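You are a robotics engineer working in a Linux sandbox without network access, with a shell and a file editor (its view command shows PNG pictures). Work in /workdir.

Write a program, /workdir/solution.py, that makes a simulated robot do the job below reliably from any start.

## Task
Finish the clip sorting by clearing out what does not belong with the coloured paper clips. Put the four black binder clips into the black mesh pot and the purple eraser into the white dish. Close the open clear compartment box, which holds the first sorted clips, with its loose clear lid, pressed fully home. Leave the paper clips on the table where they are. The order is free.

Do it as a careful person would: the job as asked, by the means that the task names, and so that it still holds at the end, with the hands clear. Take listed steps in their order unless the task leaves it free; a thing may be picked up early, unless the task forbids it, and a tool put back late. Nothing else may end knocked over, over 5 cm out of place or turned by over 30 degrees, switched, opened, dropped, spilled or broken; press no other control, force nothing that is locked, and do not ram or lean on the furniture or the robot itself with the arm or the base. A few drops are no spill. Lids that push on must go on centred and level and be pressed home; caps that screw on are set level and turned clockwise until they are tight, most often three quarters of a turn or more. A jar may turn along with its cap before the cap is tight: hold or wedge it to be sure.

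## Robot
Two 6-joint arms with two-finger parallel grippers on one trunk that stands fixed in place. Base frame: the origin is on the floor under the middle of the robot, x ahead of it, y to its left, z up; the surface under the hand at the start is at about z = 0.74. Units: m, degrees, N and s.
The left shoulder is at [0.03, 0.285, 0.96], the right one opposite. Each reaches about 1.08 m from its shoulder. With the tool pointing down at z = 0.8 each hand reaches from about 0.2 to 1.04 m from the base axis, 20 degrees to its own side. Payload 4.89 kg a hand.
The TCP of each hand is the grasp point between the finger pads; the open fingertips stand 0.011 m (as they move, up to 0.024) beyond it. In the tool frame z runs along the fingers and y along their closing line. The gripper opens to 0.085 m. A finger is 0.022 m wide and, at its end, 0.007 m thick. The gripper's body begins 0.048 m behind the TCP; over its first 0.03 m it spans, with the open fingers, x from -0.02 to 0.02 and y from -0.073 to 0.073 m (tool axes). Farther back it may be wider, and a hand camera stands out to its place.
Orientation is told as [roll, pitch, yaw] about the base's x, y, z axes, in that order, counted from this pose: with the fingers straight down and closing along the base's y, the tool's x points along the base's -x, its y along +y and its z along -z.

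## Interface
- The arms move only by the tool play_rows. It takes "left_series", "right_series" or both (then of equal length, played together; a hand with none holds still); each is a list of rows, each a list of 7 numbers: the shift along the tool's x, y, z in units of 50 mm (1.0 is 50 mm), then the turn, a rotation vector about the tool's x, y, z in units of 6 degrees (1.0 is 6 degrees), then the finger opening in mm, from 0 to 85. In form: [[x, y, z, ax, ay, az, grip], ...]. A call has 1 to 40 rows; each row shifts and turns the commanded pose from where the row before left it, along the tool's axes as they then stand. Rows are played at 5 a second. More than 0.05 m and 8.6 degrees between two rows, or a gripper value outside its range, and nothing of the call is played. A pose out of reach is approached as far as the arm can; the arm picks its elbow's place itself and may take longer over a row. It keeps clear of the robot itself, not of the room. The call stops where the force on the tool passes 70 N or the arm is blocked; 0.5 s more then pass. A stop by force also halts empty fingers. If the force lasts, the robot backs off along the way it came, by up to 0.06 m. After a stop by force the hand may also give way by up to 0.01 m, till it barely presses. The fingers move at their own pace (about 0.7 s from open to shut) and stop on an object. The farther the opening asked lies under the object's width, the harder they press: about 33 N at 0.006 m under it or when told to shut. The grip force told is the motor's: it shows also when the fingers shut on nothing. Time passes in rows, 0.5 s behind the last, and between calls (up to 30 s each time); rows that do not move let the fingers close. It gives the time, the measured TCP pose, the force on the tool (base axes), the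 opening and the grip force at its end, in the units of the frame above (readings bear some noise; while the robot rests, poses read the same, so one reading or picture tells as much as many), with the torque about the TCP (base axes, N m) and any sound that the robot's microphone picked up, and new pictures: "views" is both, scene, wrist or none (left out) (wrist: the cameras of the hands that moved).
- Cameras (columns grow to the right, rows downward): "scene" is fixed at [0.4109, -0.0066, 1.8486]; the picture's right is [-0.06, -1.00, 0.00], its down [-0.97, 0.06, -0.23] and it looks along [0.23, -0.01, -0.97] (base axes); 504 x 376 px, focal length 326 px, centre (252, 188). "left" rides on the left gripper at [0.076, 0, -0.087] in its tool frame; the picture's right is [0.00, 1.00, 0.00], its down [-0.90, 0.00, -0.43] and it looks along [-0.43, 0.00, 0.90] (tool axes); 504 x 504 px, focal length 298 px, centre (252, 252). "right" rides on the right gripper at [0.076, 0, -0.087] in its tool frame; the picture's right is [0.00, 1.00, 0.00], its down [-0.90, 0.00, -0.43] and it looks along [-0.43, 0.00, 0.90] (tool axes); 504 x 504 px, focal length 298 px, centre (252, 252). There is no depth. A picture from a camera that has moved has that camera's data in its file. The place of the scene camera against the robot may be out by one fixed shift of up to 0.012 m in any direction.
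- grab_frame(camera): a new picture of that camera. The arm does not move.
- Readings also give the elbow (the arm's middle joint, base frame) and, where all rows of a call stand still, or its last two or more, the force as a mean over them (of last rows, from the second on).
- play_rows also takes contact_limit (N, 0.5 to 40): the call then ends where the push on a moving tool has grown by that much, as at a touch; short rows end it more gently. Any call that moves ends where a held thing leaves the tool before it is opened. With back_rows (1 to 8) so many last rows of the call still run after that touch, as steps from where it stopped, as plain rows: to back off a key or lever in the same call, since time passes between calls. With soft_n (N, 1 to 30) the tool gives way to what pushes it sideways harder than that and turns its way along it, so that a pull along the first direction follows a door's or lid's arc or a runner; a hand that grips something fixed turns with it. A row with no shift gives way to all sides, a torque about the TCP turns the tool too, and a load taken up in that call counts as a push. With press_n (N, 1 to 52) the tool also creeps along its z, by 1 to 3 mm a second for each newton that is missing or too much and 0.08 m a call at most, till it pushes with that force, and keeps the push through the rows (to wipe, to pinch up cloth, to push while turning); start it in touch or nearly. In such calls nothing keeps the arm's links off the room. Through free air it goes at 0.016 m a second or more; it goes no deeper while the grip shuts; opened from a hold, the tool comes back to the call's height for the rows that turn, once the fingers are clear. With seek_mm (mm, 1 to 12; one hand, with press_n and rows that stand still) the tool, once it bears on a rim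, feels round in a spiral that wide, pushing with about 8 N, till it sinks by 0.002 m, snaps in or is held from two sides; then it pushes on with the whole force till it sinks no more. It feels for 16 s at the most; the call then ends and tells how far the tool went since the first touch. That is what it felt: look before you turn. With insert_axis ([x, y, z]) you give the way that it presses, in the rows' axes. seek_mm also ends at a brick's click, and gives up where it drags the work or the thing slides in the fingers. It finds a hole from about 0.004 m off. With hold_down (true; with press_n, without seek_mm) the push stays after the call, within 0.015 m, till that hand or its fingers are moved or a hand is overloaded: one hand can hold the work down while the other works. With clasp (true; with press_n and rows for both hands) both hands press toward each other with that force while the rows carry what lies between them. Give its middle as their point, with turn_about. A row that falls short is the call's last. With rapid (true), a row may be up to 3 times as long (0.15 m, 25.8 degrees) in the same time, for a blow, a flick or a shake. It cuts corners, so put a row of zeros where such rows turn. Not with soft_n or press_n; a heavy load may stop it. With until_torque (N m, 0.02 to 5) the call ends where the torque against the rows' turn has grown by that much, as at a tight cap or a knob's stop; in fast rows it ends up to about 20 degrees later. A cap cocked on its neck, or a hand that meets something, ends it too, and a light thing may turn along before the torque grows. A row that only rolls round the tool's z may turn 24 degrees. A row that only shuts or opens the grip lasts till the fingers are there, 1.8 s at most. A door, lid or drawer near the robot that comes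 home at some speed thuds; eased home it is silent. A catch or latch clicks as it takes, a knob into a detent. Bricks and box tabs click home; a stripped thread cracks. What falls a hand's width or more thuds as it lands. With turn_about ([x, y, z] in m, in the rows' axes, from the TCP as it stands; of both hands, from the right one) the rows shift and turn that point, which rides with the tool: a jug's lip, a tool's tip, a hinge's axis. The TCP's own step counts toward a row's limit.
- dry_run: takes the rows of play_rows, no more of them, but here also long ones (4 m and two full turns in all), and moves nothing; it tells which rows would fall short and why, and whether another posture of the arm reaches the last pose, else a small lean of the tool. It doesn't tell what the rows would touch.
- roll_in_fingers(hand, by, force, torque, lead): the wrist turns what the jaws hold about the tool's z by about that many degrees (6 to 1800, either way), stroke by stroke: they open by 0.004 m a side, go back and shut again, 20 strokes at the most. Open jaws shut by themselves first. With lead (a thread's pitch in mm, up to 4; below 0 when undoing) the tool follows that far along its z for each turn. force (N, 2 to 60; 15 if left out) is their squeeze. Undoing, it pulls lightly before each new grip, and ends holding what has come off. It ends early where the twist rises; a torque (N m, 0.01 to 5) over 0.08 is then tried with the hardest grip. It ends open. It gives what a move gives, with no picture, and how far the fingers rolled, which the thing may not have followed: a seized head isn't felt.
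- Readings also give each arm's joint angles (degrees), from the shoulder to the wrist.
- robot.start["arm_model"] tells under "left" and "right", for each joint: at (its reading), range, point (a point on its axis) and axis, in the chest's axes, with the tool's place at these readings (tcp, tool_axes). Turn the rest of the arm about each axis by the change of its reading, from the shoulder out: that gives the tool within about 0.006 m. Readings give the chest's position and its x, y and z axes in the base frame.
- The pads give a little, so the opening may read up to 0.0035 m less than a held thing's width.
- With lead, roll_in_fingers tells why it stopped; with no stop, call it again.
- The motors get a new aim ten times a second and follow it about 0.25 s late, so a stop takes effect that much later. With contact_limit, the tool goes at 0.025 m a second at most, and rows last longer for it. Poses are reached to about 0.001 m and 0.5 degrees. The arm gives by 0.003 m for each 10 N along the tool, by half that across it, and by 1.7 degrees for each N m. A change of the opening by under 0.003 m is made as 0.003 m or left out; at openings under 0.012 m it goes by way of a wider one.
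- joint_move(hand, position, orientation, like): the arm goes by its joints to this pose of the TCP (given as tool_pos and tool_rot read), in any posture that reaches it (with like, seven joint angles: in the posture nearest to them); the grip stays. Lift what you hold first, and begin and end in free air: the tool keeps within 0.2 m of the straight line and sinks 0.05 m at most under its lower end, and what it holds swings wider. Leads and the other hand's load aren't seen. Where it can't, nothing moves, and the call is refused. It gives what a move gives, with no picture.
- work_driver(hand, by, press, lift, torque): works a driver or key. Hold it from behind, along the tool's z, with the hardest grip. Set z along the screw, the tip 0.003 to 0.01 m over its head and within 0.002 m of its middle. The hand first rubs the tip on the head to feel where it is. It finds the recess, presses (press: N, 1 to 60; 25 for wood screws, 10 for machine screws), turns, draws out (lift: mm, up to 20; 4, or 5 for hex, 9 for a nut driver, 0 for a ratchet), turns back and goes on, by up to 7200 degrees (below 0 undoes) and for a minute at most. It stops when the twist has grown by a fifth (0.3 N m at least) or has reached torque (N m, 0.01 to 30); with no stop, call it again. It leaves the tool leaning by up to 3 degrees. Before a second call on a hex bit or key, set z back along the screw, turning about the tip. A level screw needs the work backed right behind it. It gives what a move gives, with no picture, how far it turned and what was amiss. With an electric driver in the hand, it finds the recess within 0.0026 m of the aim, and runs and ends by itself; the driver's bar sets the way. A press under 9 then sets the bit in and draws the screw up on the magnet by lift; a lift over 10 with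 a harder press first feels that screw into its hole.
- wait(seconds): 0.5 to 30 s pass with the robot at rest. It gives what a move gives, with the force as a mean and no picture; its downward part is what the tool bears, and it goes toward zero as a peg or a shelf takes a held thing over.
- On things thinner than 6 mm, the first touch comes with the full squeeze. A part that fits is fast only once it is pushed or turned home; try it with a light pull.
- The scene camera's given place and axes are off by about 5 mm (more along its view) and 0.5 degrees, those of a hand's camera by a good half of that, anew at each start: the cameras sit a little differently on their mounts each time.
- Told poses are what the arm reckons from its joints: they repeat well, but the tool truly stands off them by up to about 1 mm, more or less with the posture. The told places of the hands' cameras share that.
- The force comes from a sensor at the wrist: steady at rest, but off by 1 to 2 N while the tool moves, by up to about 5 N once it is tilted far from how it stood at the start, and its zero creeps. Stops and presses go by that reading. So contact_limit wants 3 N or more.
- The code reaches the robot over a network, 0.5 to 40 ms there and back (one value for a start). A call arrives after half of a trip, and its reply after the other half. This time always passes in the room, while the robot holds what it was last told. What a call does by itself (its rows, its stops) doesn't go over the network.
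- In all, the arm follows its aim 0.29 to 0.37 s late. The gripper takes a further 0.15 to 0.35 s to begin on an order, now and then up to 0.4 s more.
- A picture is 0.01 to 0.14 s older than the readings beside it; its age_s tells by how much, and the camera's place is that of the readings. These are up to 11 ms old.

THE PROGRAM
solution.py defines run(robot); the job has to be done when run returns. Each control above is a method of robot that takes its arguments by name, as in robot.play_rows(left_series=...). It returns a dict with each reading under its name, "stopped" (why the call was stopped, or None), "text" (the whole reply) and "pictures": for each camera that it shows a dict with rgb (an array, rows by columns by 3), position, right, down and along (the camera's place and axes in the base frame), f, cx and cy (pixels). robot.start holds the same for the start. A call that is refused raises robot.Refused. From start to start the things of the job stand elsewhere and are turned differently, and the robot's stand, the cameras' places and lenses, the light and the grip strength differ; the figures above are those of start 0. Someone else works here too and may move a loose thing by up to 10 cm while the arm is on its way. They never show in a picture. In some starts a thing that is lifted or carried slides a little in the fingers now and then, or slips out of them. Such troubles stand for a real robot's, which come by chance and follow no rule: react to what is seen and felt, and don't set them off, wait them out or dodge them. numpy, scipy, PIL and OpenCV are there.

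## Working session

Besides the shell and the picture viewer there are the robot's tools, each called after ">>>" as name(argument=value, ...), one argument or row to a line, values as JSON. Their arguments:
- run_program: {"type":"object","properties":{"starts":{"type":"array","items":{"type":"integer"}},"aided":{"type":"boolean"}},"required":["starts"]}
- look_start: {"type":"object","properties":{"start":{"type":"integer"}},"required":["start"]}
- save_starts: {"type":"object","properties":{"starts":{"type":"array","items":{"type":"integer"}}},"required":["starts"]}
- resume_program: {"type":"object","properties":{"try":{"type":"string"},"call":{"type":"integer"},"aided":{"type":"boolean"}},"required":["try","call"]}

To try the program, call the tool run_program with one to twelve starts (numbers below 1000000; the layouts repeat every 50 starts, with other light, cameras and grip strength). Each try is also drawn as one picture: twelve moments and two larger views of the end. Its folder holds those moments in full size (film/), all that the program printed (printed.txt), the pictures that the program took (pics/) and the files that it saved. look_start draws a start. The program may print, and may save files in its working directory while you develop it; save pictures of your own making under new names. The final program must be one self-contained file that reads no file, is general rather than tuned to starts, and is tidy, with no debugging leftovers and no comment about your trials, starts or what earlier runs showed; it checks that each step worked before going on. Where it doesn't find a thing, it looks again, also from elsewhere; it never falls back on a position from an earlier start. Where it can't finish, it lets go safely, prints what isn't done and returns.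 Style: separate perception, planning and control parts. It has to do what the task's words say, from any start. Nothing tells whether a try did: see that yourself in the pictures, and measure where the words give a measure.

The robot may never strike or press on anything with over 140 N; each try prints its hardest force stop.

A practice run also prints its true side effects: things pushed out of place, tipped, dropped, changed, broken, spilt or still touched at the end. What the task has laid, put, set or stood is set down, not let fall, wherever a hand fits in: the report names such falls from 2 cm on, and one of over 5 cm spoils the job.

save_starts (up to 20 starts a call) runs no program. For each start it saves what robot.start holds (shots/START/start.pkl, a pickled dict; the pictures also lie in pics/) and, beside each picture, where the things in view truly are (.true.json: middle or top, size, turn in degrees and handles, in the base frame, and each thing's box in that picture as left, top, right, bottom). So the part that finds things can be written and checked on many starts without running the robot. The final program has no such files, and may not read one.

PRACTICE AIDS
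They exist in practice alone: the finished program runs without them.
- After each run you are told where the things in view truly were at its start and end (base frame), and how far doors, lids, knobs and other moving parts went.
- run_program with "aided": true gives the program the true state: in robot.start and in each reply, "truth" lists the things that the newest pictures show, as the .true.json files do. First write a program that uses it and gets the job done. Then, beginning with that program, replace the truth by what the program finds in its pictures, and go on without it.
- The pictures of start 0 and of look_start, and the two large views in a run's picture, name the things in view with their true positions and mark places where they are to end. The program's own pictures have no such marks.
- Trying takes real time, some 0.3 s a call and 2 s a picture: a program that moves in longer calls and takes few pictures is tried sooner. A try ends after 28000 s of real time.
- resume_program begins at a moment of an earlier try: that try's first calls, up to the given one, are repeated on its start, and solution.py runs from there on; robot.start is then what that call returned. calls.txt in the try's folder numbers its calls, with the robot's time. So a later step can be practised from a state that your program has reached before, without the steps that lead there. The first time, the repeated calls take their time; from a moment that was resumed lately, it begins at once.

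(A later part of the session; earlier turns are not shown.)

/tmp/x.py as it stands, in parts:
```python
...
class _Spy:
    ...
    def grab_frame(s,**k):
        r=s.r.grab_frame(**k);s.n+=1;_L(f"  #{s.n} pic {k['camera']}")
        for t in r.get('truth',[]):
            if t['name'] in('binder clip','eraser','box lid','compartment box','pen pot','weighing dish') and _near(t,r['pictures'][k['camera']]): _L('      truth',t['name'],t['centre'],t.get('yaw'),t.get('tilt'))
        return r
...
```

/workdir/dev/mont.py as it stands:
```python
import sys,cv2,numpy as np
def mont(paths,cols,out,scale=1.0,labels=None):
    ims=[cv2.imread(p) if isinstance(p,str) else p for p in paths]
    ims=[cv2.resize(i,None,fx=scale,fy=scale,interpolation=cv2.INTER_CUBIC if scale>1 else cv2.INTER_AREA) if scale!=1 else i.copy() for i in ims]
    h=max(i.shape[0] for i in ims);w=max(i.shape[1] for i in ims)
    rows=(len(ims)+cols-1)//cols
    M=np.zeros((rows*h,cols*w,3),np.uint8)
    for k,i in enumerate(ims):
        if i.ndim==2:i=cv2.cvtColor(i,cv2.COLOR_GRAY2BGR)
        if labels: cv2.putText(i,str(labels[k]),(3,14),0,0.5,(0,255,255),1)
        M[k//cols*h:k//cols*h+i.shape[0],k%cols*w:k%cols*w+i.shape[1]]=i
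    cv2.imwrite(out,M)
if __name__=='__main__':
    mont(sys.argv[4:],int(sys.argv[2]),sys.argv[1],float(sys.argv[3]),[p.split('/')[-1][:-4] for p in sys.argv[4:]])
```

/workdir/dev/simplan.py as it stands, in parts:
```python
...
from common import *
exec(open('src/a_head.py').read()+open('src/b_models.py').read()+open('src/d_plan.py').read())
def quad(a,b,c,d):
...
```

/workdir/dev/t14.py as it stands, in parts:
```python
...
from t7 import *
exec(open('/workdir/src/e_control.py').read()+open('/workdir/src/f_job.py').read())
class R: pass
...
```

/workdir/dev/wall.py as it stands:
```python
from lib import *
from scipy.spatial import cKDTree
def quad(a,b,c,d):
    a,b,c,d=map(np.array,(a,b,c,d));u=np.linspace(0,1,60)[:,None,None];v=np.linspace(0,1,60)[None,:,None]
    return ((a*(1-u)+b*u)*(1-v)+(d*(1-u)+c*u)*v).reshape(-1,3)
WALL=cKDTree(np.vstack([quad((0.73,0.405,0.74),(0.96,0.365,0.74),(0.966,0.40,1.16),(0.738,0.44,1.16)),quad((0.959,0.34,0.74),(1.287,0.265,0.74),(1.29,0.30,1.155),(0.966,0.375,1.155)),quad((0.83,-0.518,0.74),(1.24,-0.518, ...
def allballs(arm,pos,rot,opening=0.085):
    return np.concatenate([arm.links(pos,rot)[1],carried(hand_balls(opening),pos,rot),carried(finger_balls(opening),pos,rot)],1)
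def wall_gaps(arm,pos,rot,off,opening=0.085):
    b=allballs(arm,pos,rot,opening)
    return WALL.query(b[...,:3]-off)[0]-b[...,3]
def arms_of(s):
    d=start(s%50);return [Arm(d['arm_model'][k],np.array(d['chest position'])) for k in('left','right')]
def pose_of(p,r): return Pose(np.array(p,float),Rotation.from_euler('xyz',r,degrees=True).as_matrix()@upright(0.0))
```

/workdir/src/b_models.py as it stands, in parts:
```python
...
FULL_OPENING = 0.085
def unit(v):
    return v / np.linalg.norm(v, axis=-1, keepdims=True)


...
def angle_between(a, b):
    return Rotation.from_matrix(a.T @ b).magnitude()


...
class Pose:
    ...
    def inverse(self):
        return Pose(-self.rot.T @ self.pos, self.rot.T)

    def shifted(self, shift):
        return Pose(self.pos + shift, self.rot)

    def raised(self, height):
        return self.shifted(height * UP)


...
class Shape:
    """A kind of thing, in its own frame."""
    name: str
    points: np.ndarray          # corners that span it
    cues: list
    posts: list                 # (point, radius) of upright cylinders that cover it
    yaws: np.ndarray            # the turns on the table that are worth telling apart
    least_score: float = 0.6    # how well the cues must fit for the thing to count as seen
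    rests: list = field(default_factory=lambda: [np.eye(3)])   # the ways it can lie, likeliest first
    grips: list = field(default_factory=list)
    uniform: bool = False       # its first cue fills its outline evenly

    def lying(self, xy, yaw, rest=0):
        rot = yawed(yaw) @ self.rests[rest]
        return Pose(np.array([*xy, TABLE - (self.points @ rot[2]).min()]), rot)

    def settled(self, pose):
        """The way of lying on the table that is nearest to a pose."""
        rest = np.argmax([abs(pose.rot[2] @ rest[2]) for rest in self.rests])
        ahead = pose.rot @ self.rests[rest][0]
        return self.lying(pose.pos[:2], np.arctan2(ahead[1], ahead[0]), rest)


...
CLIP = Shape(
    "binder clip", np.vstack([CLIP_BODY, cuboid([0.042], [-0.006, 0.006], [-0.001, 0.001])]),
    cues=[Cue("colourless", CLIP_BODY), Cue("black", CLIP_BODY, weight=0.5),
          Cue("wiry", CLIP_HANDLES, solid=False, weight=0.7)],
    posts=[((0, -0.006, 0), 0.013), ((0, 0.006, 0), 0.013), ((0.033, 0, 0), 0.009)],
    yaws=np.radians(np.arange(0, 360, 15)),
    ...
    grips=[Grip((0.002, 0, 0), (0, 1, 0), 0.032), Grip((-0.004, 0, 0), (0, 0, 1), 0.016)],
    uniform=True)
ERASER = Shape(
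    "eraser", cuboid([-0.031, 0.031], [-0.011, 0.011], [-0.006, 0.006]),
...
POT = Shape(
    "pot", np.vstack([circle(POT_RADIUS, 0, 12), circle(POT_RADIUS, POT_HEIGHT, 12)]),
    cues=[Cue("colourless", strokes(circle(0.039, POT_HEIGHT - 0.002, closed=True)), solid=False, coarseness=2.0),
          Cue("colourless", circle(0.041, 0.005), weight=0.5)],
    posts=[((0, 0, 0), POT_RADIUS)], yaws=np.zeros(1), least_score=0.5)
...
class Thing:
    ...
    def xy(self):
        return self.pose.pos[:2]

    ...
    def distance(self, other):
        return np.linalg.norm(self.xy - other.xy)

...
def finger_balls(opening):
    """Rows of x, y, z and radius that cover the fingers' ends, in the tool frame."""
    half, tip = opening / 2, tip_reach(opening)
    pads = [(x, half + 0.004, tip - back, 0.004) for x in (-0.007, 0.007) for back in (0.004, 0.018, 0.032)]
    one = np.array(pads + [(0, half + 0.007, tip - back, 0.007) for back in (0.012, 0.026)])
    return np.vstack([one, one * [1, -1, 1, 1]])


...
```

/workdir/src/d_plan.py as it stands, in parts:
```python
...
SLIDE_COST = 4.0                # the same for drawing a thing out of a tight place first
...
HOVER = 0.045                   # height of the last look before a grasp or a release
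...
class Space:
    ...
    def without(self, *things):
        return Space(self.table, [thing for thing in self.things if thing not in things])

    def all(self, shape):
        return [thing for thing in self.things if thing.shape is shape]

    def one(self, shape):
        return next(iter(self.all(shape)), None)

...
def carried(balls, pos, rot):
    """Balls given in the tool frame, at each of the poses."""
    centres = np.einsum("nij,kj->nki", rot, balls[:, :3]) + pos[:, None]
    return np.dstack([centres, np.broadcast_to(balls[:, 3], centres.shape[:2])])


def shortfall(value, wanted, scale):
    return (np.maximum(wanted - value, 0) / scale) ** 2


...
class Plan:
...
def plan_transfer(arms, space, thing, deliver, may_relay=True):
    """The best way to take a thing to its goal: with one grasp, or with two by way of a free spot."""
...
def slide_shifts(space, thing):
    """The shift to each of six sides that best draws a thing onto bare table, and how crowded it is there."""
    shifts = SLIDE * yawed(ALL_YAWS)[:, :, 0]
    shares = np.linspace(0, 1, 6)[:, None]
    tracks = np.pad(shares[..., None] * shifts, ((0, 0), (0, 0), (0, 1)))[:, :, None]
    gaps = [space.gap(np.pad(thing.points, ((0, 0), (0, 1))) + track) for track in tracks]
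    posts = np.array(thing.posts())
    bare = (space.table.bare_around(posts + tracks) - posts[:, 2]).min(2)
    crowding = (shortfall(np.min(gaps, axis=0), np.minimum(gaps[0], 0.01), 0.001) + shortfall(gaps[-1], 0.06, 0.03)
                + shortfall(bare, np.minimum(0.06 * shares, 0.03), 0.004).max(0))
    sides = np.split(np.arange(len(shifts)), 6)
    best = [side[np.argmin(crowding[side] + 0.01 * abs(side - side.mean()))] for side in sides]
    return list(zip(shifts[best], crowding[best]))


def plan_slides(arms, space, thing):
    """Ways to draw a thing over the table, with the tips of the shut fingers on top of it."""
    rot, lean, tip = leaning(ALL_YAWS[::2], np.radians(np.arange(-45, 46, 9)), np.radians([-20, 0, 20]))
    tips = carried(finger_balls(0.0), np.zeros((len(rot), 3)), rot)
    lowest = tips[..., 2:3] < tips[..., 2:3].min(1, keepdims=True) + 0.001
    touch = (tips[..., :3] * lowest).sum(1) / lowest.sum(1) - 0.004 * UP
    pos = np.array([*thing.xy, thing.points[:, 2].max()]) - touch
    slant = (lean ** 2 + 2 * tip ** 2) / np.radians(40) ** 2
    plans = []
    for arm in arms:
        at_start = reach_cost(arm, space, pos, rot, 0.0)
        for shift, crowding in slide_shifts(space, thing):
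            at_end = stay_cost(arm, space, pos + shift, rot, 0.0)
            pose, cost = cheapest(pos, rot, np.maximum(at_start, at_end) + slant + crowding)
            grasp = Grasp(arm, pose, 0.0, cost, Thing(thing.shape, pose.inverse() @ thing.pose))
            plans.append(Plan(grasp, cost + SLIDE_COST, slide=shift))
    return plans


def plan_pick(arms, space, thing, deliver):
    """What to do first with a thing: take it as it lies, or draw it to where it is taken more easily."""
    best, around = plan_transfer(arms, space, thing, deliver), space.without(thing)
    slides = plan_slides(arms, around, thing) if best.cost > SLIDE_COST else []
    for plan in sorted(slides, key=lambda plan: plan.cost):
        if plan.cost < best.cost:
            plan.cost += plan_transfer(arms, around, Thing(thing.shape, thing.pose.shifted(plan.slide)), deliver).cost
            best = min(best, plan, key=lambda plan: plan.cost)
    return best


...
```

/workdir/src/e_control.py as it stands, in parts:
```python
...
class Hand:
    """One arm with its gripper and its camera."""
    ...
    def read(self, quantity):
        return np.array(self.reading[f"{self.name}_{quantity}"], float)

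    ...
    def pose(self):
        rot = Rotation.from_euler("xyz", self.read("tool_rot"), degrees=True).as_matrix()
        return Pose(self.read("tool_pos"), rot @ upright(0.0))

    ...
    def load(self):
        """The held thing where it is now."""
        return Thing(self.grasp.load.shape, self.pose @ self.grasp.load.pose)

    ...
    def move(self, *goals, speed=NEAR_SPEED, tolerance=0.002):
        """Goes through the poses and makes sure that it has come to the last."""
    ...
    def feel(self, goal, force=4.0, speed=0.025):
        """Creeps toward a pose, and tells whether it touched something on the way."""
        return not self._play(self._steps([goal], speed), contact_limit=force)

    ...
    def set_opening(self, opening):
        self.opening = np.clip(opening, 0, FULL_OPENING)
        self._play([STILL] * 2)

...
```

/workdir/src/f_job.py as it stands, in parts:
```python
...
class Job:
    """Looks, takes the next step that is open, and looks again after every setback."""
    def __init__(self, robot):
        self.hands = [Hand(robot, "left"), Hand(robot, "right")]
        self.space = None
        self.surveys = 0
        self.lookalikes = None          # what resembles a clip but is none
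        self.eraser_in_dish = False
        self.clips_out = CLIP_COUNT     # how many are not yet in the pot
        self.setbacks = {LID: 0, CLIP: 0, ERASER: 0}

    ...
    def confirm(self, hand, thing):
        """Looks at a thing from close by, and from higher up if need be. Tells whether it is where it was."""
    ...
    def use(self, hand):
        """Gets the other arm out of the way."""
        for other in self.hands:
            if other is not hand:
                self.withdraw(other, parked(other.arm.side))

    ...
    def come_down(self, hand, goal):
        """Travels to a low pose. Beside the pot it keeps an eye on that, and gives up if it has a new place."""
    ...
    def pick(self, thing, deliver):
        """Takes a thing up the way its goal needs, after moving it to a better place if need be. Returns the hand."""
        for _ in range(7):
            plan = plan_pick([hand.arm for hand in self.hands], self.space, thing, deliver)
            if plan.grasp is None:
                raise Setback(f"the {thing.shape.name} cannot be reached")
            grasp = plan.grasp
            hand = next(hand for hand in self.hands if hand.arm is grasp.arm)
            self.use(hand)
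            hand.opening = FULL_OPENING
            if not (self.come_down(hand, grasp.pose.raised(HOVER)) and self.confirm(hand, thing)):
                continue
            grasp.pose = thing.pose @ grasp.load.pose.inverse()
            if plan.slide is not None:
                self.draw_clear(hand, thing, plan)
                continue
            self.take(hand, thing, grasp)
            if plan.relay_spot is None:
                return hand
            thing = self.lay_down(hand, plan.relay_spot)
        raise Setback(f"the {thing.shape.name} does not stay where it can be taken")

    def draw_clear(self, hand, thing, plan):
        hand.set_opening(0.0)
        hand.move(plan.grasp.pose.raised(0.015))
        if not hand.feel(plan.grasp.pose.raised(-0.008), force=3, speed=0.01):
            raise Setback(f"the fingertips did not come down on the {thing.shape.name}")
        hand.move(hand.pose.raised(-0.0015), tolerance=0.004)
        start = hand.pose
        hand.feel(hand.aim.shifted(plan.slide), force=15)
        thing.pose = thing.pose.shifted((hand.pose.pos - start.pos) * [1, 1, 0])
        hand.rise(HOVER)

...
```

```bash
cd /workdir; sed -n 75,195p src/d_plan.py
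```

```text
    def without(self, *things):
        return Space(self.table, [thing for thing in self.things if thing not in things])

    def all(self, shape):
        return [thing for thing in self.things if thing.shape is shape]

    def one(self, shape):
        return next(iter(self.all(shape)), None)

    def gap(self, balls):
        """Least distance from each set of balls to the things."""
        posts = np.array([post for thing in self.things for post in thing.posts()])
        if not len(posts):
            return np.ones(len(balls))
        aside = np.linalg.norm(balls[..., None, :2] - posts[:, :2], axis=-1) - posts[:, 2]
        above = balls[..., None, 2] - posts[:, 3]
        return (box_distance(aside, above) - balls[..., None, 3]).min((-1, -2))

    def bare_under(self, points):
        """Distance from the spot under each point to anything on the table, or to its edge."""
        spots = np.column_stack([points[:, :2], np.tile([TABLE, 0], (len(points), 1))])
        return np.minimum(self.table.bare_around(points), self.gap(spots[:, None]))


def carried(balls, pos, rot):
    """Balls given in the tool frame, at each of the poses."""
    centres = np.einsum("nij,kj->nki", rot, balls[:, :3]) + pos[:, None]
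    return np.dstack([centres, np.broadcast_to(balls[:, 3], centres.shape[:2])])


def shortfall(value, wanted, scale):
    return (np.maximum(wanted - value, 0) / scale) ** 2


def pose_cost(arm, space, pos, rot, fingers, finger_room=0.005):
    """How unwelcome each tool pose is: infinite where the arm cannot take it or would hit something.

    fingers are the balls that cover the fingers and their load; they want finger_room around them.
    """
    cost = np.full(len(pos), np.inf)
    bend, links = arm.links(pos, rot)
    some = (bend > LEAST_BEND) & (bend < MOST_BEND) & (abs(arm.roll(pos, rot)) < ROLL_LIMIT)
    if some.any():
        opening = 2 * (fingers[0, 1] - fingers[0, 3])
        rest = np.concatenate([carried(hand_balls(opening), pos[some], rot[some]), links[some]], axis=1)
        finger_gap, rest_gap = space.gap(carried(fingers, pos[some], rot[some])), space.gap(rest)
        height = (rest[..., 2] - rest[..., 3]).min(1) - TABLE
        margins = np.repeat([0, LINK_MARGIN], [rest.shape[1] - links.shape[1], links.shape[1]])
        room = (space.table.room_around(rest[..., :3]) - rest[..., 3] - margins).min(1)
        total = (shortfall(bend[some], np.radians(30), np.radians(15))
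                 + shortfall(finger_gap, finger_room, 0.6 * finger_room) + shortfall(rest_gap, 0.025, 0.01)
                 + shortfall(height, LOW_CLUTTER, 0.006)
                 + shortfall(room, 0.045, 0.018) + shortfall(room, 0.015, 0.006))
        cost[some] = np.where((finger_gap > -0.002) & (rest_gap > 0.004) & (height > 0.015), total, np.inf)
    return cost


def stay_cost(arm, space, pos, rot, opening, hover=HOVER):
    """The cost of coming down to each pose from the look above it."""
    return np.maximum(*(pose_cost(arm, space, pos + rise * UP, rot, finger_balls(opening)) for rise in (0, hover)))


def reach_cost(arm, space, pos, rot, opening):
    """The same for an empty hand, which looks with its fingers wide open."""
    look = pose_cost(arm, space, pos + HOVER * UP, rot, finger_balls(FULL_OPENING))
    return np.maximum(stay_cost(arm, space, pos, rot, opening), look)


def upright(yaw):
    """The tool pointing down; at yaw 0 the camera is on the robot's side."""
    return yawed(yaw) @ np.diag([-1.0, 1.0, -1.0])


def leaning(yaws, leans, tips=(0.0,)):
    """Tool axes for all mixes of yaw, lean about the closing line, and tipping of that line."""
    yaw, lean, tip = np.array(list(product(yaws, leans, tips))).T
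    return upright(yaw) @ turn(np.outer(tip, [1, 0, 0])) @ turn(np.outer(lean, [0, 1, 0])), lean, tip


@dataclass
class Grasp:
    arm: Arm
    pose: Pose
    width: float
    cost: float
    load: Thing                 # the thing, with its pose in the tool frame

    @property
    def opening(self):
        return min(self.width + GRASP_SLACK, FULL_OPENING)

    @property
    def load_balls(self):
        return np.column_stack([self.load.points, np.zeros(len(self.load.points))])


def lid_grasps(arm, space, lid):
    """All ways to take the lid by its long sides, square to it, with the fingertips just above its lower edge."""
    found = []
    for off_centre, yaw in product((0, -0.02, 0.02), (0, np.pi)):
        hold = Pose(np.array([off_centre, 0, tip_reach(LID_WIDTH) + 0.001]), upright(yaw))
        pose = lid.pose @ hold
        cost = reach_cost(arm, space, pose.pos[None], pose.rot[None], LID_WIDTH + GRASP_SLACK)[0]
        found.append(Grasp(arm, pose, LID_WIDTH, cost + 100 * abs(off_centre), Thing(LID, hold.inverse())))
    return found


def grasps(arm, space, thing):
    """All ways for an arm to pinch a small thing, with the fingertips just clear of what it lies on."""
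    floor, top = thing.points[:, 2].min(), thing.points[:, 2].max()
    pad = cuboid(np.linspace(-0.01, 0.01, 9), [0], np.linspace(-0.03, 0, 16))
    found = []
    for grip in thing.shape.grips:
        point, axis = thing.pose.apply(grip.point), thing.pose.rot @ grip.axis
        if abs(axis[2]) > 0.3:
            continue
        yaw = np.arctan2(-axis[0], axis[1])
        rot, lean, tip = leaning([yaw, yaw + np.pi], np.radians(np.arange(-45, 46, 5)), np.radians([-10, 0, 10]))
        balls = carried(finger_balls(grip.width), np.zeros((len(rot), 3)), rot)
        height = max(floor + 0.003, point[2] - 0.008) - (balls[..., 2] - balls[..., 3]).min(1)
        pads = np.einsum("nij,kj->nki", rot, pad + [0, 0, tip_reach(grip.width)])
```

```bash
cd /workdir; ls runs | tail -15; cat runs/049_start342/calls.txt | sed -n 110,135p; ls runs/049_start342; cat dev/build.sh; cat dev/trace.py; cat dev/x_resume.py
```

```text
043_start48
044_start48
045_start48
047_start42
048_start42
049_start305
049_start306
049_start311
049_start312
049_start337
049_start342
049_start344
049_start345
049_start348
049_start48
110 262.2 s play_rows
111 264.3 s play_rows
112 266.2 s play_rows
113 266.2 s grab_frame
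114 275.1 s play_rows
115 280.8 s play_rows
116 280.8 s grab_frame
117 282.7 s play_rows
118 284.2 s play_rows
119 287.7 s play_rows
120 288.6 s play_rows
121 293.4 s play_rows
122 295.3 s play_rows
123 300.0 s play_rows
124 300.0 s grab_frame
125 307.3 s play_rows
126 307.3 s grab_frame
127 309.5 s play_rows
128 311.0 s play_rows
129 314.3 s play_rows
130 315.2 s play_rows
131 320.0 s play_rows
132 321.9 s play_rows
133 326.6 s play_rows
134 326.6 s grab_frame
135 333.6 s play_rows
calls.txt
film
film.png
pics
printed.txt
solution.py
#!/bin/bash
cd /workdir; cat src/[a-f]*.py $1 > solution.py; python3 -c "import solution" && wc -l solution.py


# ---- development trace (not part of the final program)
import time as _time, pickle as _pickle, warnings as _w
_w.filterwarnings('ignore','Gimbal')
_log=open('log.txt','w') if False else None
def _L(*a):
    global _log
    if _log is None: _log=open('log.txt','w')
    print(*a,file=_log,flush=True)
def _P(p): return f"{p.pos.round(4).tolist()} {Rotation.from_matrix(p.rot).as_euler('ZYX',degrees=True).round(1).tolist()}"
def _T(t): return 'None' if t is None else f"{t.shape.name} {t.score:.2f} {_P(t.pose)}"
class _Spy:
    def __init__(s,robot): s.r=robot;s.start=robot.start;s.Refused=robot.Refused;s.n=0
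    def play_rows(s,**k):
        r=s.r.play_rows(**k);s.n+=1;n='left' if 'left_series' in k else 'right'
        ex=[l for l in r['text'].split('\n') if 'heard' in l]
        _L(f"  #{s.n} t{r['time_s']} {n[0]} rows{len(k[n+'_series'])} { {a:b for a,b in k.items() if 'series' not in a} or ''} {r[n+'_tool_pos']} {r[n+'_tool_rot']} w{r[n+'_gripper_width']} F{r[n+'_contact_force']} M{r[n+'_moment']} {(r['stopped'] or '')[:90]} {ex or ''}")
        return r
    def grab_frame(s,**k):
        r=s.r.grab_frame(**k);s.n+=1;_L(f"  #{s.n} pic {k['camera']}")
        for t in r.get('truth',[]):
            if t['name'] in('binder clip','eraser','box lid','compartment box','pen pot','weighing dish') and _near(t,r['pictures'][k['camera']]): _L('      truth',t['name'],t['centre'],t.get('yaw'),t.get('tilt'))
        return r
def _near(t,p): return np.linalg.norm(np.array(t['centre'])-p['position'])<0.24
def _wrap(name,show):
    f=globals()[name]
    def g(*a,**k):
        t=_time.process_time();r=f(*a,**k);_L(name,show(r,*a),'%.1fs'%(_time.process_time()-t));return r
    globals()[name]=g
_wrap('mount_error',lambda r,*a:r.round(4).tolist())
_wrap('find_again',lambda r,t,*a:_T(r)+(' moved %s'%((r.pose.pos-t.pose.pos)*1000).round(1) if r else ''))
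_wrap('find_in_hand',lambda r,l,v:_T(Thing(r.shape,v.tool@r.pose,r.score))+' slid %s %s'%(((r.pose.pos-l.pose.pos)*1000).round(1),np.degrees(Rotation.from_matrix(r.pose.rot@l.pose.rot.T).as_rotvec()).round(1)))
_wrap('plan_pick',lambda r,arms,sp,t,*a:_T(t)+' -> '+('None' if r.grasp is None else f"side {r.grasp.arm.side} w{r.grasp.width} c{r.grasp.cost:.1f}/{r.cost:.1f} axis{r.grasp.pose.rot[:,2].round(2)} relay {r.relay_spot} slide {r.slide}"))
_wrap('lid_on_box',lambda r,*a:_T(r))
_wrap('eraser_lies_in',lambda r,*a:r)
_wrap('search',lambda r,sh,*a:sh.name+' '+str([(t.xy.round(2).tolist(),round(float(t.score),2)) for t in r]))
_wrap('plan_path',lambda r,*a:[p.pos.round(2).tolist() for p in r])
_ts=Job.take_stock
def _ts2(s,v):
    t=_time.process_time();_ts(s,v);_L('STOCK %.0fs'%(_time.process_time()-t),*['\n    '+_T(t) for t in s.space.things],'\n    alike',[(t.xy.round(2).tolist(),round(float(t.score),2)) for t in s.lookalikes],'in dish',s.eraser_in_dish,'out',s.clips_out)
    _pickle.dump((s.space.table.room.astype(np.float16),s.space.table.bare.astype(np.float16)),open(f'map{s.surveys}.pkl','wb'))
    if s.surveys==1:_pickle.dump((s.space.table.room.astype(np.float16),s.space.table.bare,[h.mount_error for h in s.hands]),open('map.pkl','wb'))
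Job.take_stock=_ts2
_rec=Job.recover
def _rec2(s,h):
    import sys
    if h is s.hands[0]: _L('SETBACK',sys.exc_info()[1])
    _rec(s,h)
Job.recover=_rec2
_run=run
def run(robot): _run(_Spy(robot))

_init=Job.__init__
def _init2(s,r):
    _init(s,r);s.lid_home=True;s.clips_out=1;s.lookalikes=[]
Job.__init__=_init2
```

```bash
cd /workdir; ls runs/049_start342/pics | sed -n 130,165p; cat runs/049_start342/printed.txt; python3 - <<'E'
from PIL import Image
import glob
ims=[Image.open(f'runs/049_start342/pics/{n}_left.png').convert('RGB') for n in (141,150)]
W=Image.new('RGB',(1008*2,1008))
for i,m in enumerate(ims): W.paste(m.resize((1008,1008)),(1008*i,0))
W.resize((1512,756)).save('view/slide342.png')
E
```

```text
247_left.png
256_left.json
256_left.png
258_left.json
258_left.png
269_left.json
269_left.png
271_left.json
271_left.png
273_left.json
273_left.png
275_left.json
275_left.png
277_left.json
277_left.png
279_left.json
279_left.png
281_left.json
281_left.png
283_left.json
283_left.png
286_right.json
286_right.png
288_right.json
288_right.png
291_right.json
291_right.png
293_right.json
293_right.png
295_right.json
295_right.png
297_right.json
297_right.png
299_right.json
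299_right.png
301_right.json
Looking again, since the binder clip does not stay where it can be taken.
Looking again, since the binder clip does not stay where it can be taken.
Looking again, since the binder clip does not stay where it can be taken.
Looking again, since the binder clip does not stay where it can be taken.
Looking again, since the binder clip does not stay where it can be taken.
Looking again, since the binder clip does not stay where it can be taken.
Not done: binder clips not known to be in the pot: 1.
```

View /workdir/view/slide342.png

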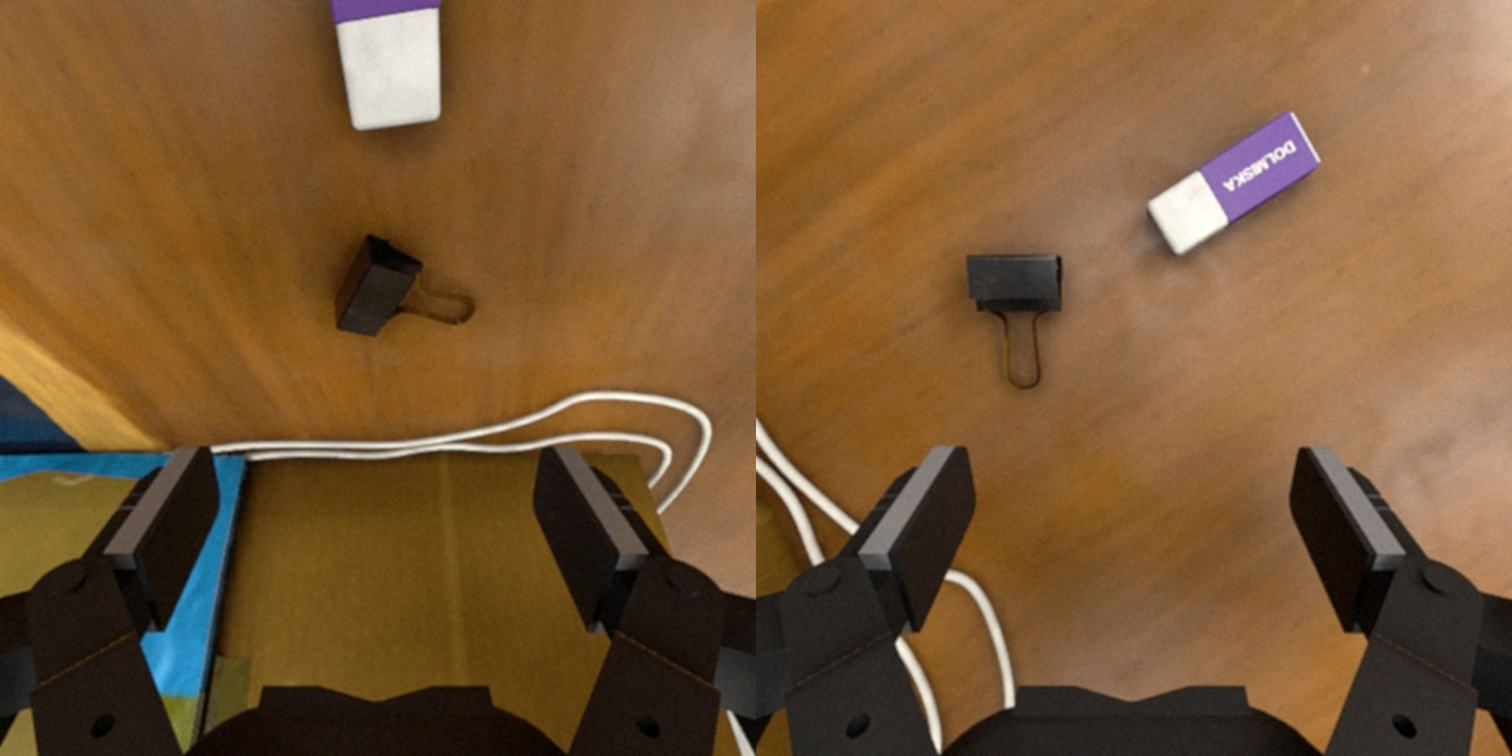

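```bash
cd /workdir; cat > dev/x_probe.py <<'E'


def run(robot):
    h=Hand(robot,'left'); h.opening=0.0
    def show(tag):
        r=robot.grab_frame(camera='scene')
        r2=robot.grab_frame(camera='left')
        cl=[(t['centre'],t.get('yaw'),t.get('tilt')) for t in r.get('truth',[])+r2.get('truth',[]) if t['name']=='binder clip' and t['centre'][1]>0.2]
        b=carried(finger_balls(0.0),h.pose.pos[None],h.pose.rot[None])[0]
        low=b[np.argsort(b[:,2]-b[:,3])[:2]]
        print(tag,h.read('tool_pos'),h.read('tool_rot'),'F',h.read('contact_force'),'w',h.width,h.reading.get('stopped'),'\n   low',low.round(4).tolist(),'\n   clip',cl)
    show('start')
    t=h.feel(h.pose.raised(-0.023),force=3,speed=0.01); show('touch %s'%t)
    h.move(h.pose.raised(-0.0015),tolerance=0.004); show('press')
    for k in range(5):
        h.feel(h.aim.shifted(np.array([-0.004,-0.004,0])),force=15); show('slide')
E
dev/build.sh dev/x_probe.py
```

```text
1752 solution.py
```

>>> resume_program(
  try="049_start342",
  call=118,
  aided=true,
)

```text
start 342: the program ran to its end; ended at 294 s after 23 calls; force stops 0; side effects: binder clip is still touched; picture: runs/050_start342/film.png
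truly, at the start (base frame, m): compartment box middle [0.54, 0.153, 0.75], turned -90.0 degrees; binder clip middle [0.951, -0.066, 0.748], turned -52.0 degrees; pen pot middle [0.541, -0.214, 0.789], turned 105.0 degrees; binder clip middle [0.822, 0.053, 0.748], turned -17.0 degrees; binder clip middle [0.895, 0.301, 0.748], turned 51.0 degrees; binder clip middle [0.637, 0.094, 0.748], turned 60.0 degrees; eraser middle [0.883, 0.207, 0.746], turned 83.0 degrees; weighing dish middle [1.067, -0.162, 0.752], turned 166.0 degrees; paper clip middle [0.527, 0.18, 0.743], turned -90.0 degrees; paper clip middle [0.553, 0.18, 0.743], turned -90.0 degrees; paper clip middle [0.527, 0.119, 0.743], turned -90.0 degrees; paper clip middle [0.553, 0.119, 0.743], turned -90.0 degrees; box lid middle [0.59, -0.01, 0.743], turned -90.0 degrees
truly, at the end (base frame, m): compartment box middle [0.545, 0.148, 0.75], turned -90.0 degrees; binder clip middle [0.55, -0.215, 0.768], turned -57.0 degrees; pen pot middle [0.538, -0.215, 0.789], turned 103.0 degrees; binder clip middle [0.538, -0.202, 0.758], turned -69.0 degrees; binder clip middle [0.879, 0.282, 0.748], turned 51.0 degrees; binder clip middle [0.534, -0.21, 0.752], turned 39.0 degrees; eraser middle [0.883, 0.207, 0.746], turned 83.0 degrees; weighing dish middle [1.067, -0.162, 0.752], turned 166.0 degrees; outer white lead middle [0.918, 0.455, 0.743]; inner white lead middle [0.908, 0.477, 0.743]; artificial grass plant middle [1.211, 0.187, 0.82], turned -90.0 degrees; blue-edged board middle [1.187, 0.375, 0.948], turned to 0.0 degrees (shut 4.0, open -50.0); box lid middle [0.545, 0.145, 0.76], turned -90.0 degrees
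truly, parts that move: power key slides from 0 (shut) to 2 (open) mm: -0 at the start, -0 to -0 on the way, -0 at the end; tare key slides from 0 (shut) to 2 (open) mm: -0 at the start, -0 to -0 on the way, -0 at the end; blue-edged board turns from 4 (shut) to -50 (open) degrees: 0 at the start, 0 to 0 on the way, 0 at the end
start [0.9056 0.2882 0.797 ] [ -0.1 -27.   74.6] F [0.2 0.8 0.6] w 0.0 None 
   low [[0.9026, 0.2921, 0.7758, 0.004], [0.9103, 0.29, 0.7758, 0.004]] 
   clip [([0.895, 0.301, 0.748], 51.0, 0), ([0.895, 0.301, 0.748], 51.0, 0)]
touch True [0.9059 0.2882 0.7807] [ -0.2 -27.   74.6] F [0.  1.2 1. ] w 0.0 stopped in row 15 (left hand): the force on the tool changed by as much as was asked; the commanded pose now lies on the row's line, as far along as the tool got 
   low [[0.9029, 0.2921, 0.7595, 0.004], [0.9106, 0.29, 0.7595, 0.004]] 
   clip [([0.895, 0.301, 0.748], 51.0, 0), ([0.895, 0.301, 0.748], 51.0, 0)]
press [0.9059 0.2882 0.7806] [ -0.3 -27.1  74.6] F [-0.8  1.9  3.8] w 0.0 None 
   low [[0.9029, 0.2921, 0.7594, 0.004], [0.9106, 0.29, 0.7594, 0.004]] 
   clip [([0.895, 0.301, 0.748], 51.0, 0), ([0.895, 0.301, 0.748], 51.0, 0)]
slide [0.9024 0.2848 0.7804] [ -0.3 -27.1  74.7] F [0.4 2.1 3.3] w 0.0 None 
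   low [[0.8994, 0.2887, 0.7592, 0.004], [0.9071, 0.2866, 0.7592, 0.004]] 
   clip [([0.893, 0.298, 0.748], 51.0, 0), ([0.893, 0.298, 0.748], 51.0, 0)]
slide [0.8982 0.2801 0.7802] [ -0.3 -27.1  74.7] F [0.5 2.1 3.2] w 0.0 None 
   low [[0.8952, 0.284, 0.759, 0.004], [0.9029, 0.2819, 0.759, 0.004]] 
   clip [([0.889, 0.293, 0.748], 51.0, 0), ([0.889, 0.293, 0.748], 51.0, 0)]
slide [0.8942 0.2762 0.7801] [ -0.3 -27.1  74.6] F [-0.6  1.5  1.5] w 0.0 None 
   low [[0.8912, 0.2801, 0.7589, 0.004], [0.8989, 0.278, 0.7589, 0.004]] 
   clip [([0.885, 0.29, 0.748], 51.0, 0), ([0.885, 0.29, 0.748], 51.0, 0)]
slide [0.8903 0.2728 0.7795] [ -0.3 -27.1  74.6] F [-0.5  1.   3.1] w 0.0 None 
   low [[0.8873, 0.2767, 0.7583, 0.004], [0.895, 0.2746, 0.7583, 0.004]] 
   clip [([0.883, 0.286, 0.748], 51.0, 0), ([0.883, 0.286, 0.748], 51.0, 0)]
slide [0.8862 0.2686 0.7796] [ -0.3 -27.1  74.6] F [0.1 1.8 2.6] w 0.0 None 
   low [[0.8832, 0.2725, 0.7584, 0.004], [0.8909, 0.2704, 0.7584, 0.004]] 
   clip [([0.879, 0.282, 0.748], 51.0, 0), ([0.879, 0.282, 0.748], 51.0, 0)]
```

```bash
cd /workdir; cat > dev/x_probe.py <<'E'


def run(robot):
    h=Hand(robot,'left'); h.opening=0.0
    def show(tag):
        r=robot.grab_frame(camera='scene')
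        r2=robot.grab_frame(camera='left')
        cl=[(t['centre'],t.get('yaw'),t.get('tilt')) for t in r2.get('truth',[]) if t['name']=='binder clip' and t['centre'][1]>0.2]
        b=carried(finger_balls(0.0),h.pose.pos[None],h.pose.rot[None])[0]
        low=b[np.argsort(b[:,2]-b[:,3])[:2]]
        print(tag,h.read('tool_pos'),h.read('tool_rot'),'F',h.read('contact_force'),'w',h.width,h.reading.get('stopped'),'\n   low',low.round(4).tolist(),'\n   clip',cl)
        print([t for t in r2.get('truth',[]) if t['name']=='binder clip' and t['centre'][1]>0.2])
    show('start')
E
dev/build.sh dev/x_probe.py; cat dev/lib.py | head -60
```

```text
1749 solution.py
import sys,glob,time; sys.path.insert(0,'/workdir/dev')
from common import *
from mont import mont
exec(''.join(open(f).read() for f in sorted(glob.glob('/workdir/src/*.py')) if f.split('/')[-1][0] in 'abcd'))
CAMERA_IN_TOOL=np.array([0.076,0,-0.087])
CAM_AXES=Rotation.from_matrix(np.column_stack([[0,1,0],[-0.902,0,-0.432],[-0.432,0,0.902]])).as_matrix()
def view_of(path,opening=0.085):
    p=loadpic(path)
    R=Rotation.from_matrix(np.column_stack([p['right'],p['down'],p['along']])).as_matrix()@CAM_AXES.T
    v=View(p,Pose(p['position']-R@CAMERA_IN_TOOL,R),opening);v.path=path
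    return v
def thing_of(t):
    c=np.array(t['centre']);y=np.radians(t.get('yaw',0));n=t['name']
    if n=='binder clip':
        y+=np.pi/2;return Thing(CLIP,CLIP.lying(c[:2]-0.016*np.array([np.cos(y),np.sin(y)]),y))
    sh={'eraser':ERASER,'pen pot':POT,'weighing dish':DISH,'compartment box':BOX,'box lid':LID}.get(n)
    if sh is BOX: c=c+0.003*np.array([np.cos(y),np.sin(y),0])
    return Thing(sh,sh.lying(c[:2],y)) if sh else None
def true_things(s):
    T=[x for x in map(thing_of,truth(s%50)) if x]
    if not any(t.shape is LID for t in T): T.append(Thing(LID,LID.lying(np.array([0.54,-0.06])+offset(s%50)[:2],np.pi/2)))
    return T
def draw(v,things,k=2):
    im=cv2.resize(v.rgb[...,::-1],None,fx=k,fy=k,interpolation=cv2.INTER_CUBIC)
    for t in things:
        for c in t.shape.cues:
            uv=((v.camera.project(t.pose.apply(c.points))+0.5)*k-0.5)*8
            if c.solid: cv2.polylines(im,[cv2.convexHull(np.int32(uv))],True,(0,255,0),1,cv2.LINE_AA,3)
            else: cv2.polylines(im,list(np.int32(uv).reshape(-1,2,2)),False,(255,0,0),1,cv2.LINE_AA,3)
    return im
def zoom(v,t,r=0.07,n=400,others=(),bare=False):
    c=t.points.mean(0);uv=v.camera.project(c);h=v.camera.scale(c)*r;k=n/(2*h)
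    im=cv2.warpAffine(v.rgb,np.array([[1/k,0,uv[0]-h],[0,1/k,uv[1]-h]]),(n,n),flags=cv2.INTER_CUBIC|cv2.WARP_INVERSE_MAP)[...,::-1].copy()
    for q in (() if bare else (t,*others)):
        for c in q.shape.cues:
            p=(v.camera.project(q.pose.apply(c.points))-uv+h)*k*8
            if c.solid: cv2.polylines(im,[cv2.convexHull(np.int32(p))],True,(0,255,0),1,cv2.LINE_AA,3)
            else: cv2.polylines(im,list(np.int32(p).reshape(-1,2,2)),False,(255,0,0),1,cv2.LINE_AA,3)
    return im
def u8(a,k=255): return (np.asarray(a)*k).clip(0,255).astype(np.uint8)
```

>>> resume_program(
  try="049_start342",
  call=121,
  aided=true,
)

```text
start 342: the program ran to its end; ended at 293 s after 2 calls; force stops 0; side effects: none; picture: runs/051_start342/film.png
truly, at the start (base frame, m): compartment box middle [0.54, 0.153, 0.75], turned -90.0 degrees; binder clip middle [0.951, -0.066, 0.748], turned -52.0 degrees; pen pot middle [0.541, -0.214, 0.789], turned 105.0 degrees; binder clip middle [0.822, 0.053, 0.748], turned -17.0 degrees; binder clip middle [0.895, 0.301, 0.748], turned 51.0 degrees; binder clip middle [0.637, 0.094, 0.748], turned 60.0 degrees; eraser middle [0.883, 0.207, 0.746], turned 83.0 degrees; weighing dish middle [1.067, -0.162, 0.752], turned 166.0 degrees; paper clip middle [0.527, 0.18, 0.743], turned -90.0 degrees; paper clip middle [0.553, 0.18, 0.743], turned -90.0 degrees; paper clip middle [0.527, 0.119, 0.743], turned -90.0 degrees; paper clip middle [0.553, 0.119, 0.743], turned -90.0 degrees; box lid middle [0.59, -0.01, 0.743], turned -90.0 degrees
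truly, at the end (base frame, m): compartment box middle [0.545, 0.148, 0.75], turned -90.0 degrees; binder clip middle [0.55, -0.215, 0.768], turned -57.0 degrees; pen pot middle [0.538, -0.215, 0.789], turned 103.0 degrees; binder clip middle [0.538, -0.202, 0.758], turned -69.0 degrees; binder clip middle [0.895, 0.301, 0.748], turned 51.0 degrees; eraser middle [0.883, 0.207, 0.746], turned 83.0 degrees; weighing dish middle [1.067, -0.162, 0.752], turned 166.0 degrees; outer white lead middle [0.918, 0.455, 0.743]; inner white lead middle [0.908, 0.477, 0.743]; box lid middle [0.545, 0.145, 0.76], turned -90.0 degrees; artificial grass plant middle [1.211, 0.187, 0.82], turned -90.0 degrees; blue-edged board middle [1.187, 0.375, 0.948], turned to 0.0 degrees (shut 4.0, open -50.0); outer lead USB-A plug middle [0.782, 0.729, 0.754], turned 0.0 degrees
truly, parts that move: blue-edged board turns from 4 (shut) to -50 (open) degrees: 0 at the start, 0 to 0 on the way, 0 at the end; wide cable flap turns from 0 (shut) to 100 (open) degrees: -0 at the start, -0 to -0 on the way, -0 at the end
start [0.8364 0.2886 0.7791] [ -0.2 -27.   74.6] F [-0.9  1.  -0.4] w 0.0 None 
   low [[0.8334, 0.2925, 0.7579, 0.004], [0.8411, 0.2904, 0.7579, 0.004]] 
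   clip [([0.895, 0.301, 0.748], 51.0, 0)]
[{'name': 'binder clip', 'centre': [0.895, 0.301, 0.748], 'size': [0.032, 0.053, 0.017], 'yaw': 51.0, 'tilt': 0, 'foot_top_z': [0.74, 0.757]}]
```

```bash
cd /workdir; cat dev/x_slide.py; cat dev/clear.py; python3 - <<'E'
import re
def sub(f,a,b):
    s=open(f).read(); assert s.count(a)==1,(f,a,s.count(a)); open(f,'w').write(s.replace(a,b))
sub('src/b_models.py','''    uniform: bool = False       # its first cue fills its outline evenly
''','''    uniform: bool = False       # its first cue fills its outline evenly
    downhill: tuple = (0, 0, 0)     # the way in which its top slopes down, if it does
''')
sub('src/b_models.py','''    uniform=True)
''','''    uniform=True, downhill=(1, 0, 0))
''')
sub('src/d_plan.py','''    """The shift to each of six sides that best draws a thing onto bare table, and how crowded it is there."""
''','''    """The shift to each of six sides that best draws a thing onto bare table, and its cost.

    Fingertips that go down a sloping top slip off and leave the thing behind.
    """
''')
sub('src/d_plan.py','''    crowding = (shortfall(np.min(gaps, axis=0), np.minimum(gaps[0], 0.01), 0.001) + shortfall(gaps[-1], 0.06, 0.03)
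                + shortfall(bare, np.minimum(0.06 * shares, 0.03), 0.004).max(0))
    sides = np.split(np.arange(len(shifts)), 6)
    best = [side[np.argmin(crowding[side] + 0.01 * abs(side - side.mean()))] for side in sides]
    return list(zip(shifts[best], crowding[best]))
''','''    cost = (shortfall(np.min(gaps, axis=0), np.minimum(gaps[0], 0.01), 0.001) + shortfall(gaps[-1], 0.06, 0.03)
            + shortfall(bare, np.minimum(0.06 * shares, 0.03), 0.004).max(0))
    cost[shifts @ thing.pose.rot @ thing.shape.downhill > 0] = np.inf
    sides = np.split(np.arange(len(shifts)), 6)
    best = [side[np.argmin(cost[side] + 0.01 * abs(side - side.mean()))] for side in sides]
    return list(zip(shifts[best], cost[best]))
''')
sub('src/d_plan.py','''            plans.append(Plan(grasp, cost + SLIDE_COST, slide=shift))
''','''            plans.append(Plan(grasp, cost, slide=shift))
''')
sub('src/d_plan.py','''def plan_pick(arms, space, thing, deliver):
    """What to do first with a thing: take it as it lies, or draw it to where it is taken more easily."""
    best, around = plan_transfer(arms, space, thing, deliver), space.without(thing)
    slides = plan_slides(arms, around, thing) if best.cost > SLIDE_COST else []
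    for plan in sorted(slides, key=lambda plan: plan.cost):
        if plan.cost < best.cost:
''','''def plan_pick(arms, space, thing, deliver, slides_in_vain):
    """What to do first with a thing: take it as it lies, or draw it to where it is taken more easily."""
    best, around = plan_transfer(arms, space, thing, deliver), space.without(thing)
    slide_cost = SLIDE_COST * 3 ** slides_in_vain
    slides = plan_slides(arms, around, thing) if best.cost > slide_cost else []
    for plan in sorted(slides, key=lambda plan: plan.cost):
        plan.cost += slide_cost
        if plan.cost < best.cost:
''')
sub('src/f_job.py','''            plan = plan_pick([hand.arm for hand in self.hands], self.space, thing, deliver)
''','''            slides_in_vain = sum(thing.distance(earlier) < 0.02 for earlier in self.drawn)
            plan = plan_pick([hand.arm for hand in self.hands], self.space, thing, deliver, slides_in_vain)
''')
sub('src/f_job.py','''        self.eraser_in_dish = False
        self.clips_out''','''        self.drawn = []                 # things as they lay before each slide
        self.eraser_in_dish = False
        self.clips_out''')
sub('src/f_job.py','''    def draw_clear(self, hand, thing, plan):
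        hand.set_opening(0.0)
''','''    def draw_clear(self, hand, thing, plan):
        self.drawn.append(copy(thing))
        hand.set_opening(0.0)
''')
E
```

```text
_init=Job.__init__
def _init2(s,r):
    _init(s,r);s.setbacks[LID]=s.setbacks[CLIP]=99
Job.__init__=_init2
MOST_SEARCHES=1
SLIDE_COST=-3.0
_dc=Job.draw_clear;_n=[0]
def _dc2(s,hand,thing,plan):
    global SLIDE_COST
    _dc(s,hand,thing,plan);_n[0]+=1;_L('SLID to',_T(thing))
    if _n[0]>=2: SLIDE_COST=4.0
Job.draw_clear=_dc2
_w0=Job.work
def _w1(s):
    _w0(s)
    if s.eraser_in_dish: s.surveys=99
    return False
Job.work=_w1
import sys,pickle,glob,time
import lib
from wall import *
src=open('/workdir/src/d_plan.py').read()
OLD="+ shortfall(room, 0.045, 0.018) + shortfall(room, 0.015, 0.006))"
variant=sys.argv[1]
if variant!='now':
    assert OLD in src
    src=src.replace(OLD,"+ "+variant+")")
exec(src)
def gap_on(arm,keys,off,opening):
    pos,rot=map(np.concatenate,zip(*(between(arm,a,b,np.linspace(0,1,12)) for a,b in zip(keys,keys[1:]))))
    return wall_gaps(arm,pos,rot,off,opening).min()
def simulate(f,rng=None):
    s=int(f.split('start')[1][:-4]); off=offset(s%50)
    room,bare,_=pickle.load(open(f,'rb')); tm=TableMap(room,bare)
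    things=true_things(s); tm.unmark(things)
    arms=arms_of(s); sp=Space(tm,things)
    at={a:parked(a.side) for a in arms}
    out=[];worst=1;relays=slides=fails=0
    def go(arm,goal,opening,grasp=None):
        keys=[at[arm]]+plan_path(arm,sp,at[arm],goal,opening,grasp); at[arm]=goal
        return gap_on(arm,keys,off,opening)
    def dip(arm,goal,opening): return gap_on(arm,[at[arm],goal],off,opening)
    for shape,target,deliver in((CLIP,POT,into_pot),(ERASER,DISH,into_dish)):
        for thing in sorted(sp.all(shape),key=sp.one(target).distance):
            txt='';g=1
            for _ in range(5):
                plan=plan_pick(arms,sp,thing,deliver)
                if plan.grasp is None: txt+='NONE';fails+=1;break
                gr=plan.grasp;arm=gr.arm
                for o in arms:
                    if o is not arm and at[o].pos[2]<1.15: g=min(g,go(o,parked(o.side),FULL_OPENING))
                g=min(g,go(arm,gr.pose.raised(HOVER),FULL_OPENING),dip(arm,gr.pose,gr.opening))
                txt+=('L' if arm.side>0 else 'R')+'%.0f'%plan.cost
                if plan.slide is not None:
                    g=min(g,gap_on(arm,[gr.pose,gr.pose.shifted(plan.slide)],off,0.0)); at[arm]=at[arm].shifted(plan.slide)
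                    thing.pose=thing.pose.shifted(plan.slide);txt+='~';slides+=1;continue
                sp.things.remove(thing)
                goal=(deliver(sp,gr) if plan.relay_spot is None else onto_table(sp,gr,plan.relay_spot))[0]
                g=min(g,go(arm,goal.raised(HOVER),gr.width,gr),dip(arm,goal,gr.opening))
                if plan.relay_spot is None: break
                thing=Thing(shape,shape.settled(goal@gr.load.pose));sp.things.append(thing);txt+='>';relays+=1
            out.append(txt+(' W%.0f'%(g*1000) if g<0.04 else ''));worst=min(worst,g)
    return worst,relays,slides,fails,' | '.join(out)
res=[]
for f in sorted(glob.glob('/workdir/dev/maps/*.pkl')):
    r=simulate(f);res.append(r[:4]);print(f.split('/')[-1][:-4],'%.0f'%(r[0]*1000),r[4],flush=True)
res=np.array(res);print('SUM gaps',(np.sort(res[:,0])[:12]*1000).round(),'relays,slides,fails',res[:,1:].sum(0))
```

```bash
cd /workdir; sed -i 's/plan_pick(arms,sp,thing,deliver)/plan_pick(arms,sp,thing,deliver,0)/' dev/clear.py; cat > dev/x_clipslide.py <<'E'


def _work(s):
    rng=np.random.default_rng(int(1e4*s.hands[0].pose.pos[0])+int(1e4*s.space.one(POT).xy[0]))
    arms=[h.arm for h in s.hands]
    for clip in list(s.space.all(CLIP)):
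        for k in range(2):
            plans=[p for p in plan_slides(arms,s.space.without(clip),clip) if p.cost<6]
            if not plans: print('no plan');continue
            plan=plans[rng.integers(len(plans))]
            hand=next(h for h in s.hands if h.arm is plan.grasp.arm)
            s.use(hand);hand.opening=FULL_OPENING
            if not (s.come_down(hand,plan.grasp.pose.raised(HOVER)) and s.confirm(hand,clip)): print('moved');continue
            plan.grasp.pose=clip.pose@plan.grasp.load.pose.inverse()
            before=copy(clip)
            d=unit(plan.slide)@clip.pose.rot
            lean=np.degrees(np.arccos(-plan.grasp.pose.rot[2,2]))
            s.draw_clear(hand,clip,plan)
            hand.set_opening(FULL_OPENING)
            want=clip.xy.copy()
            s.confirm(hand,clip)
            print('dir %4.0f lean %2.0f moved %3.0f off %3.0f turned %3.0f'%(np.degrees(np.arctan2(d[1],d[0])),lean,1000*clip.distance(before),1000*np.linalg.norm(clip.xy-want),np.degrees(angle_between(before.pose.rot,clip.pose.rot))))
    s.surveys=99
    return False
Job.work=_work
E
cat dev/trace.py dev/x_clipslide.py > /tmp/x.py; dev/build.sh /tmp/x.py
```

```text
1823 solution.py
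```

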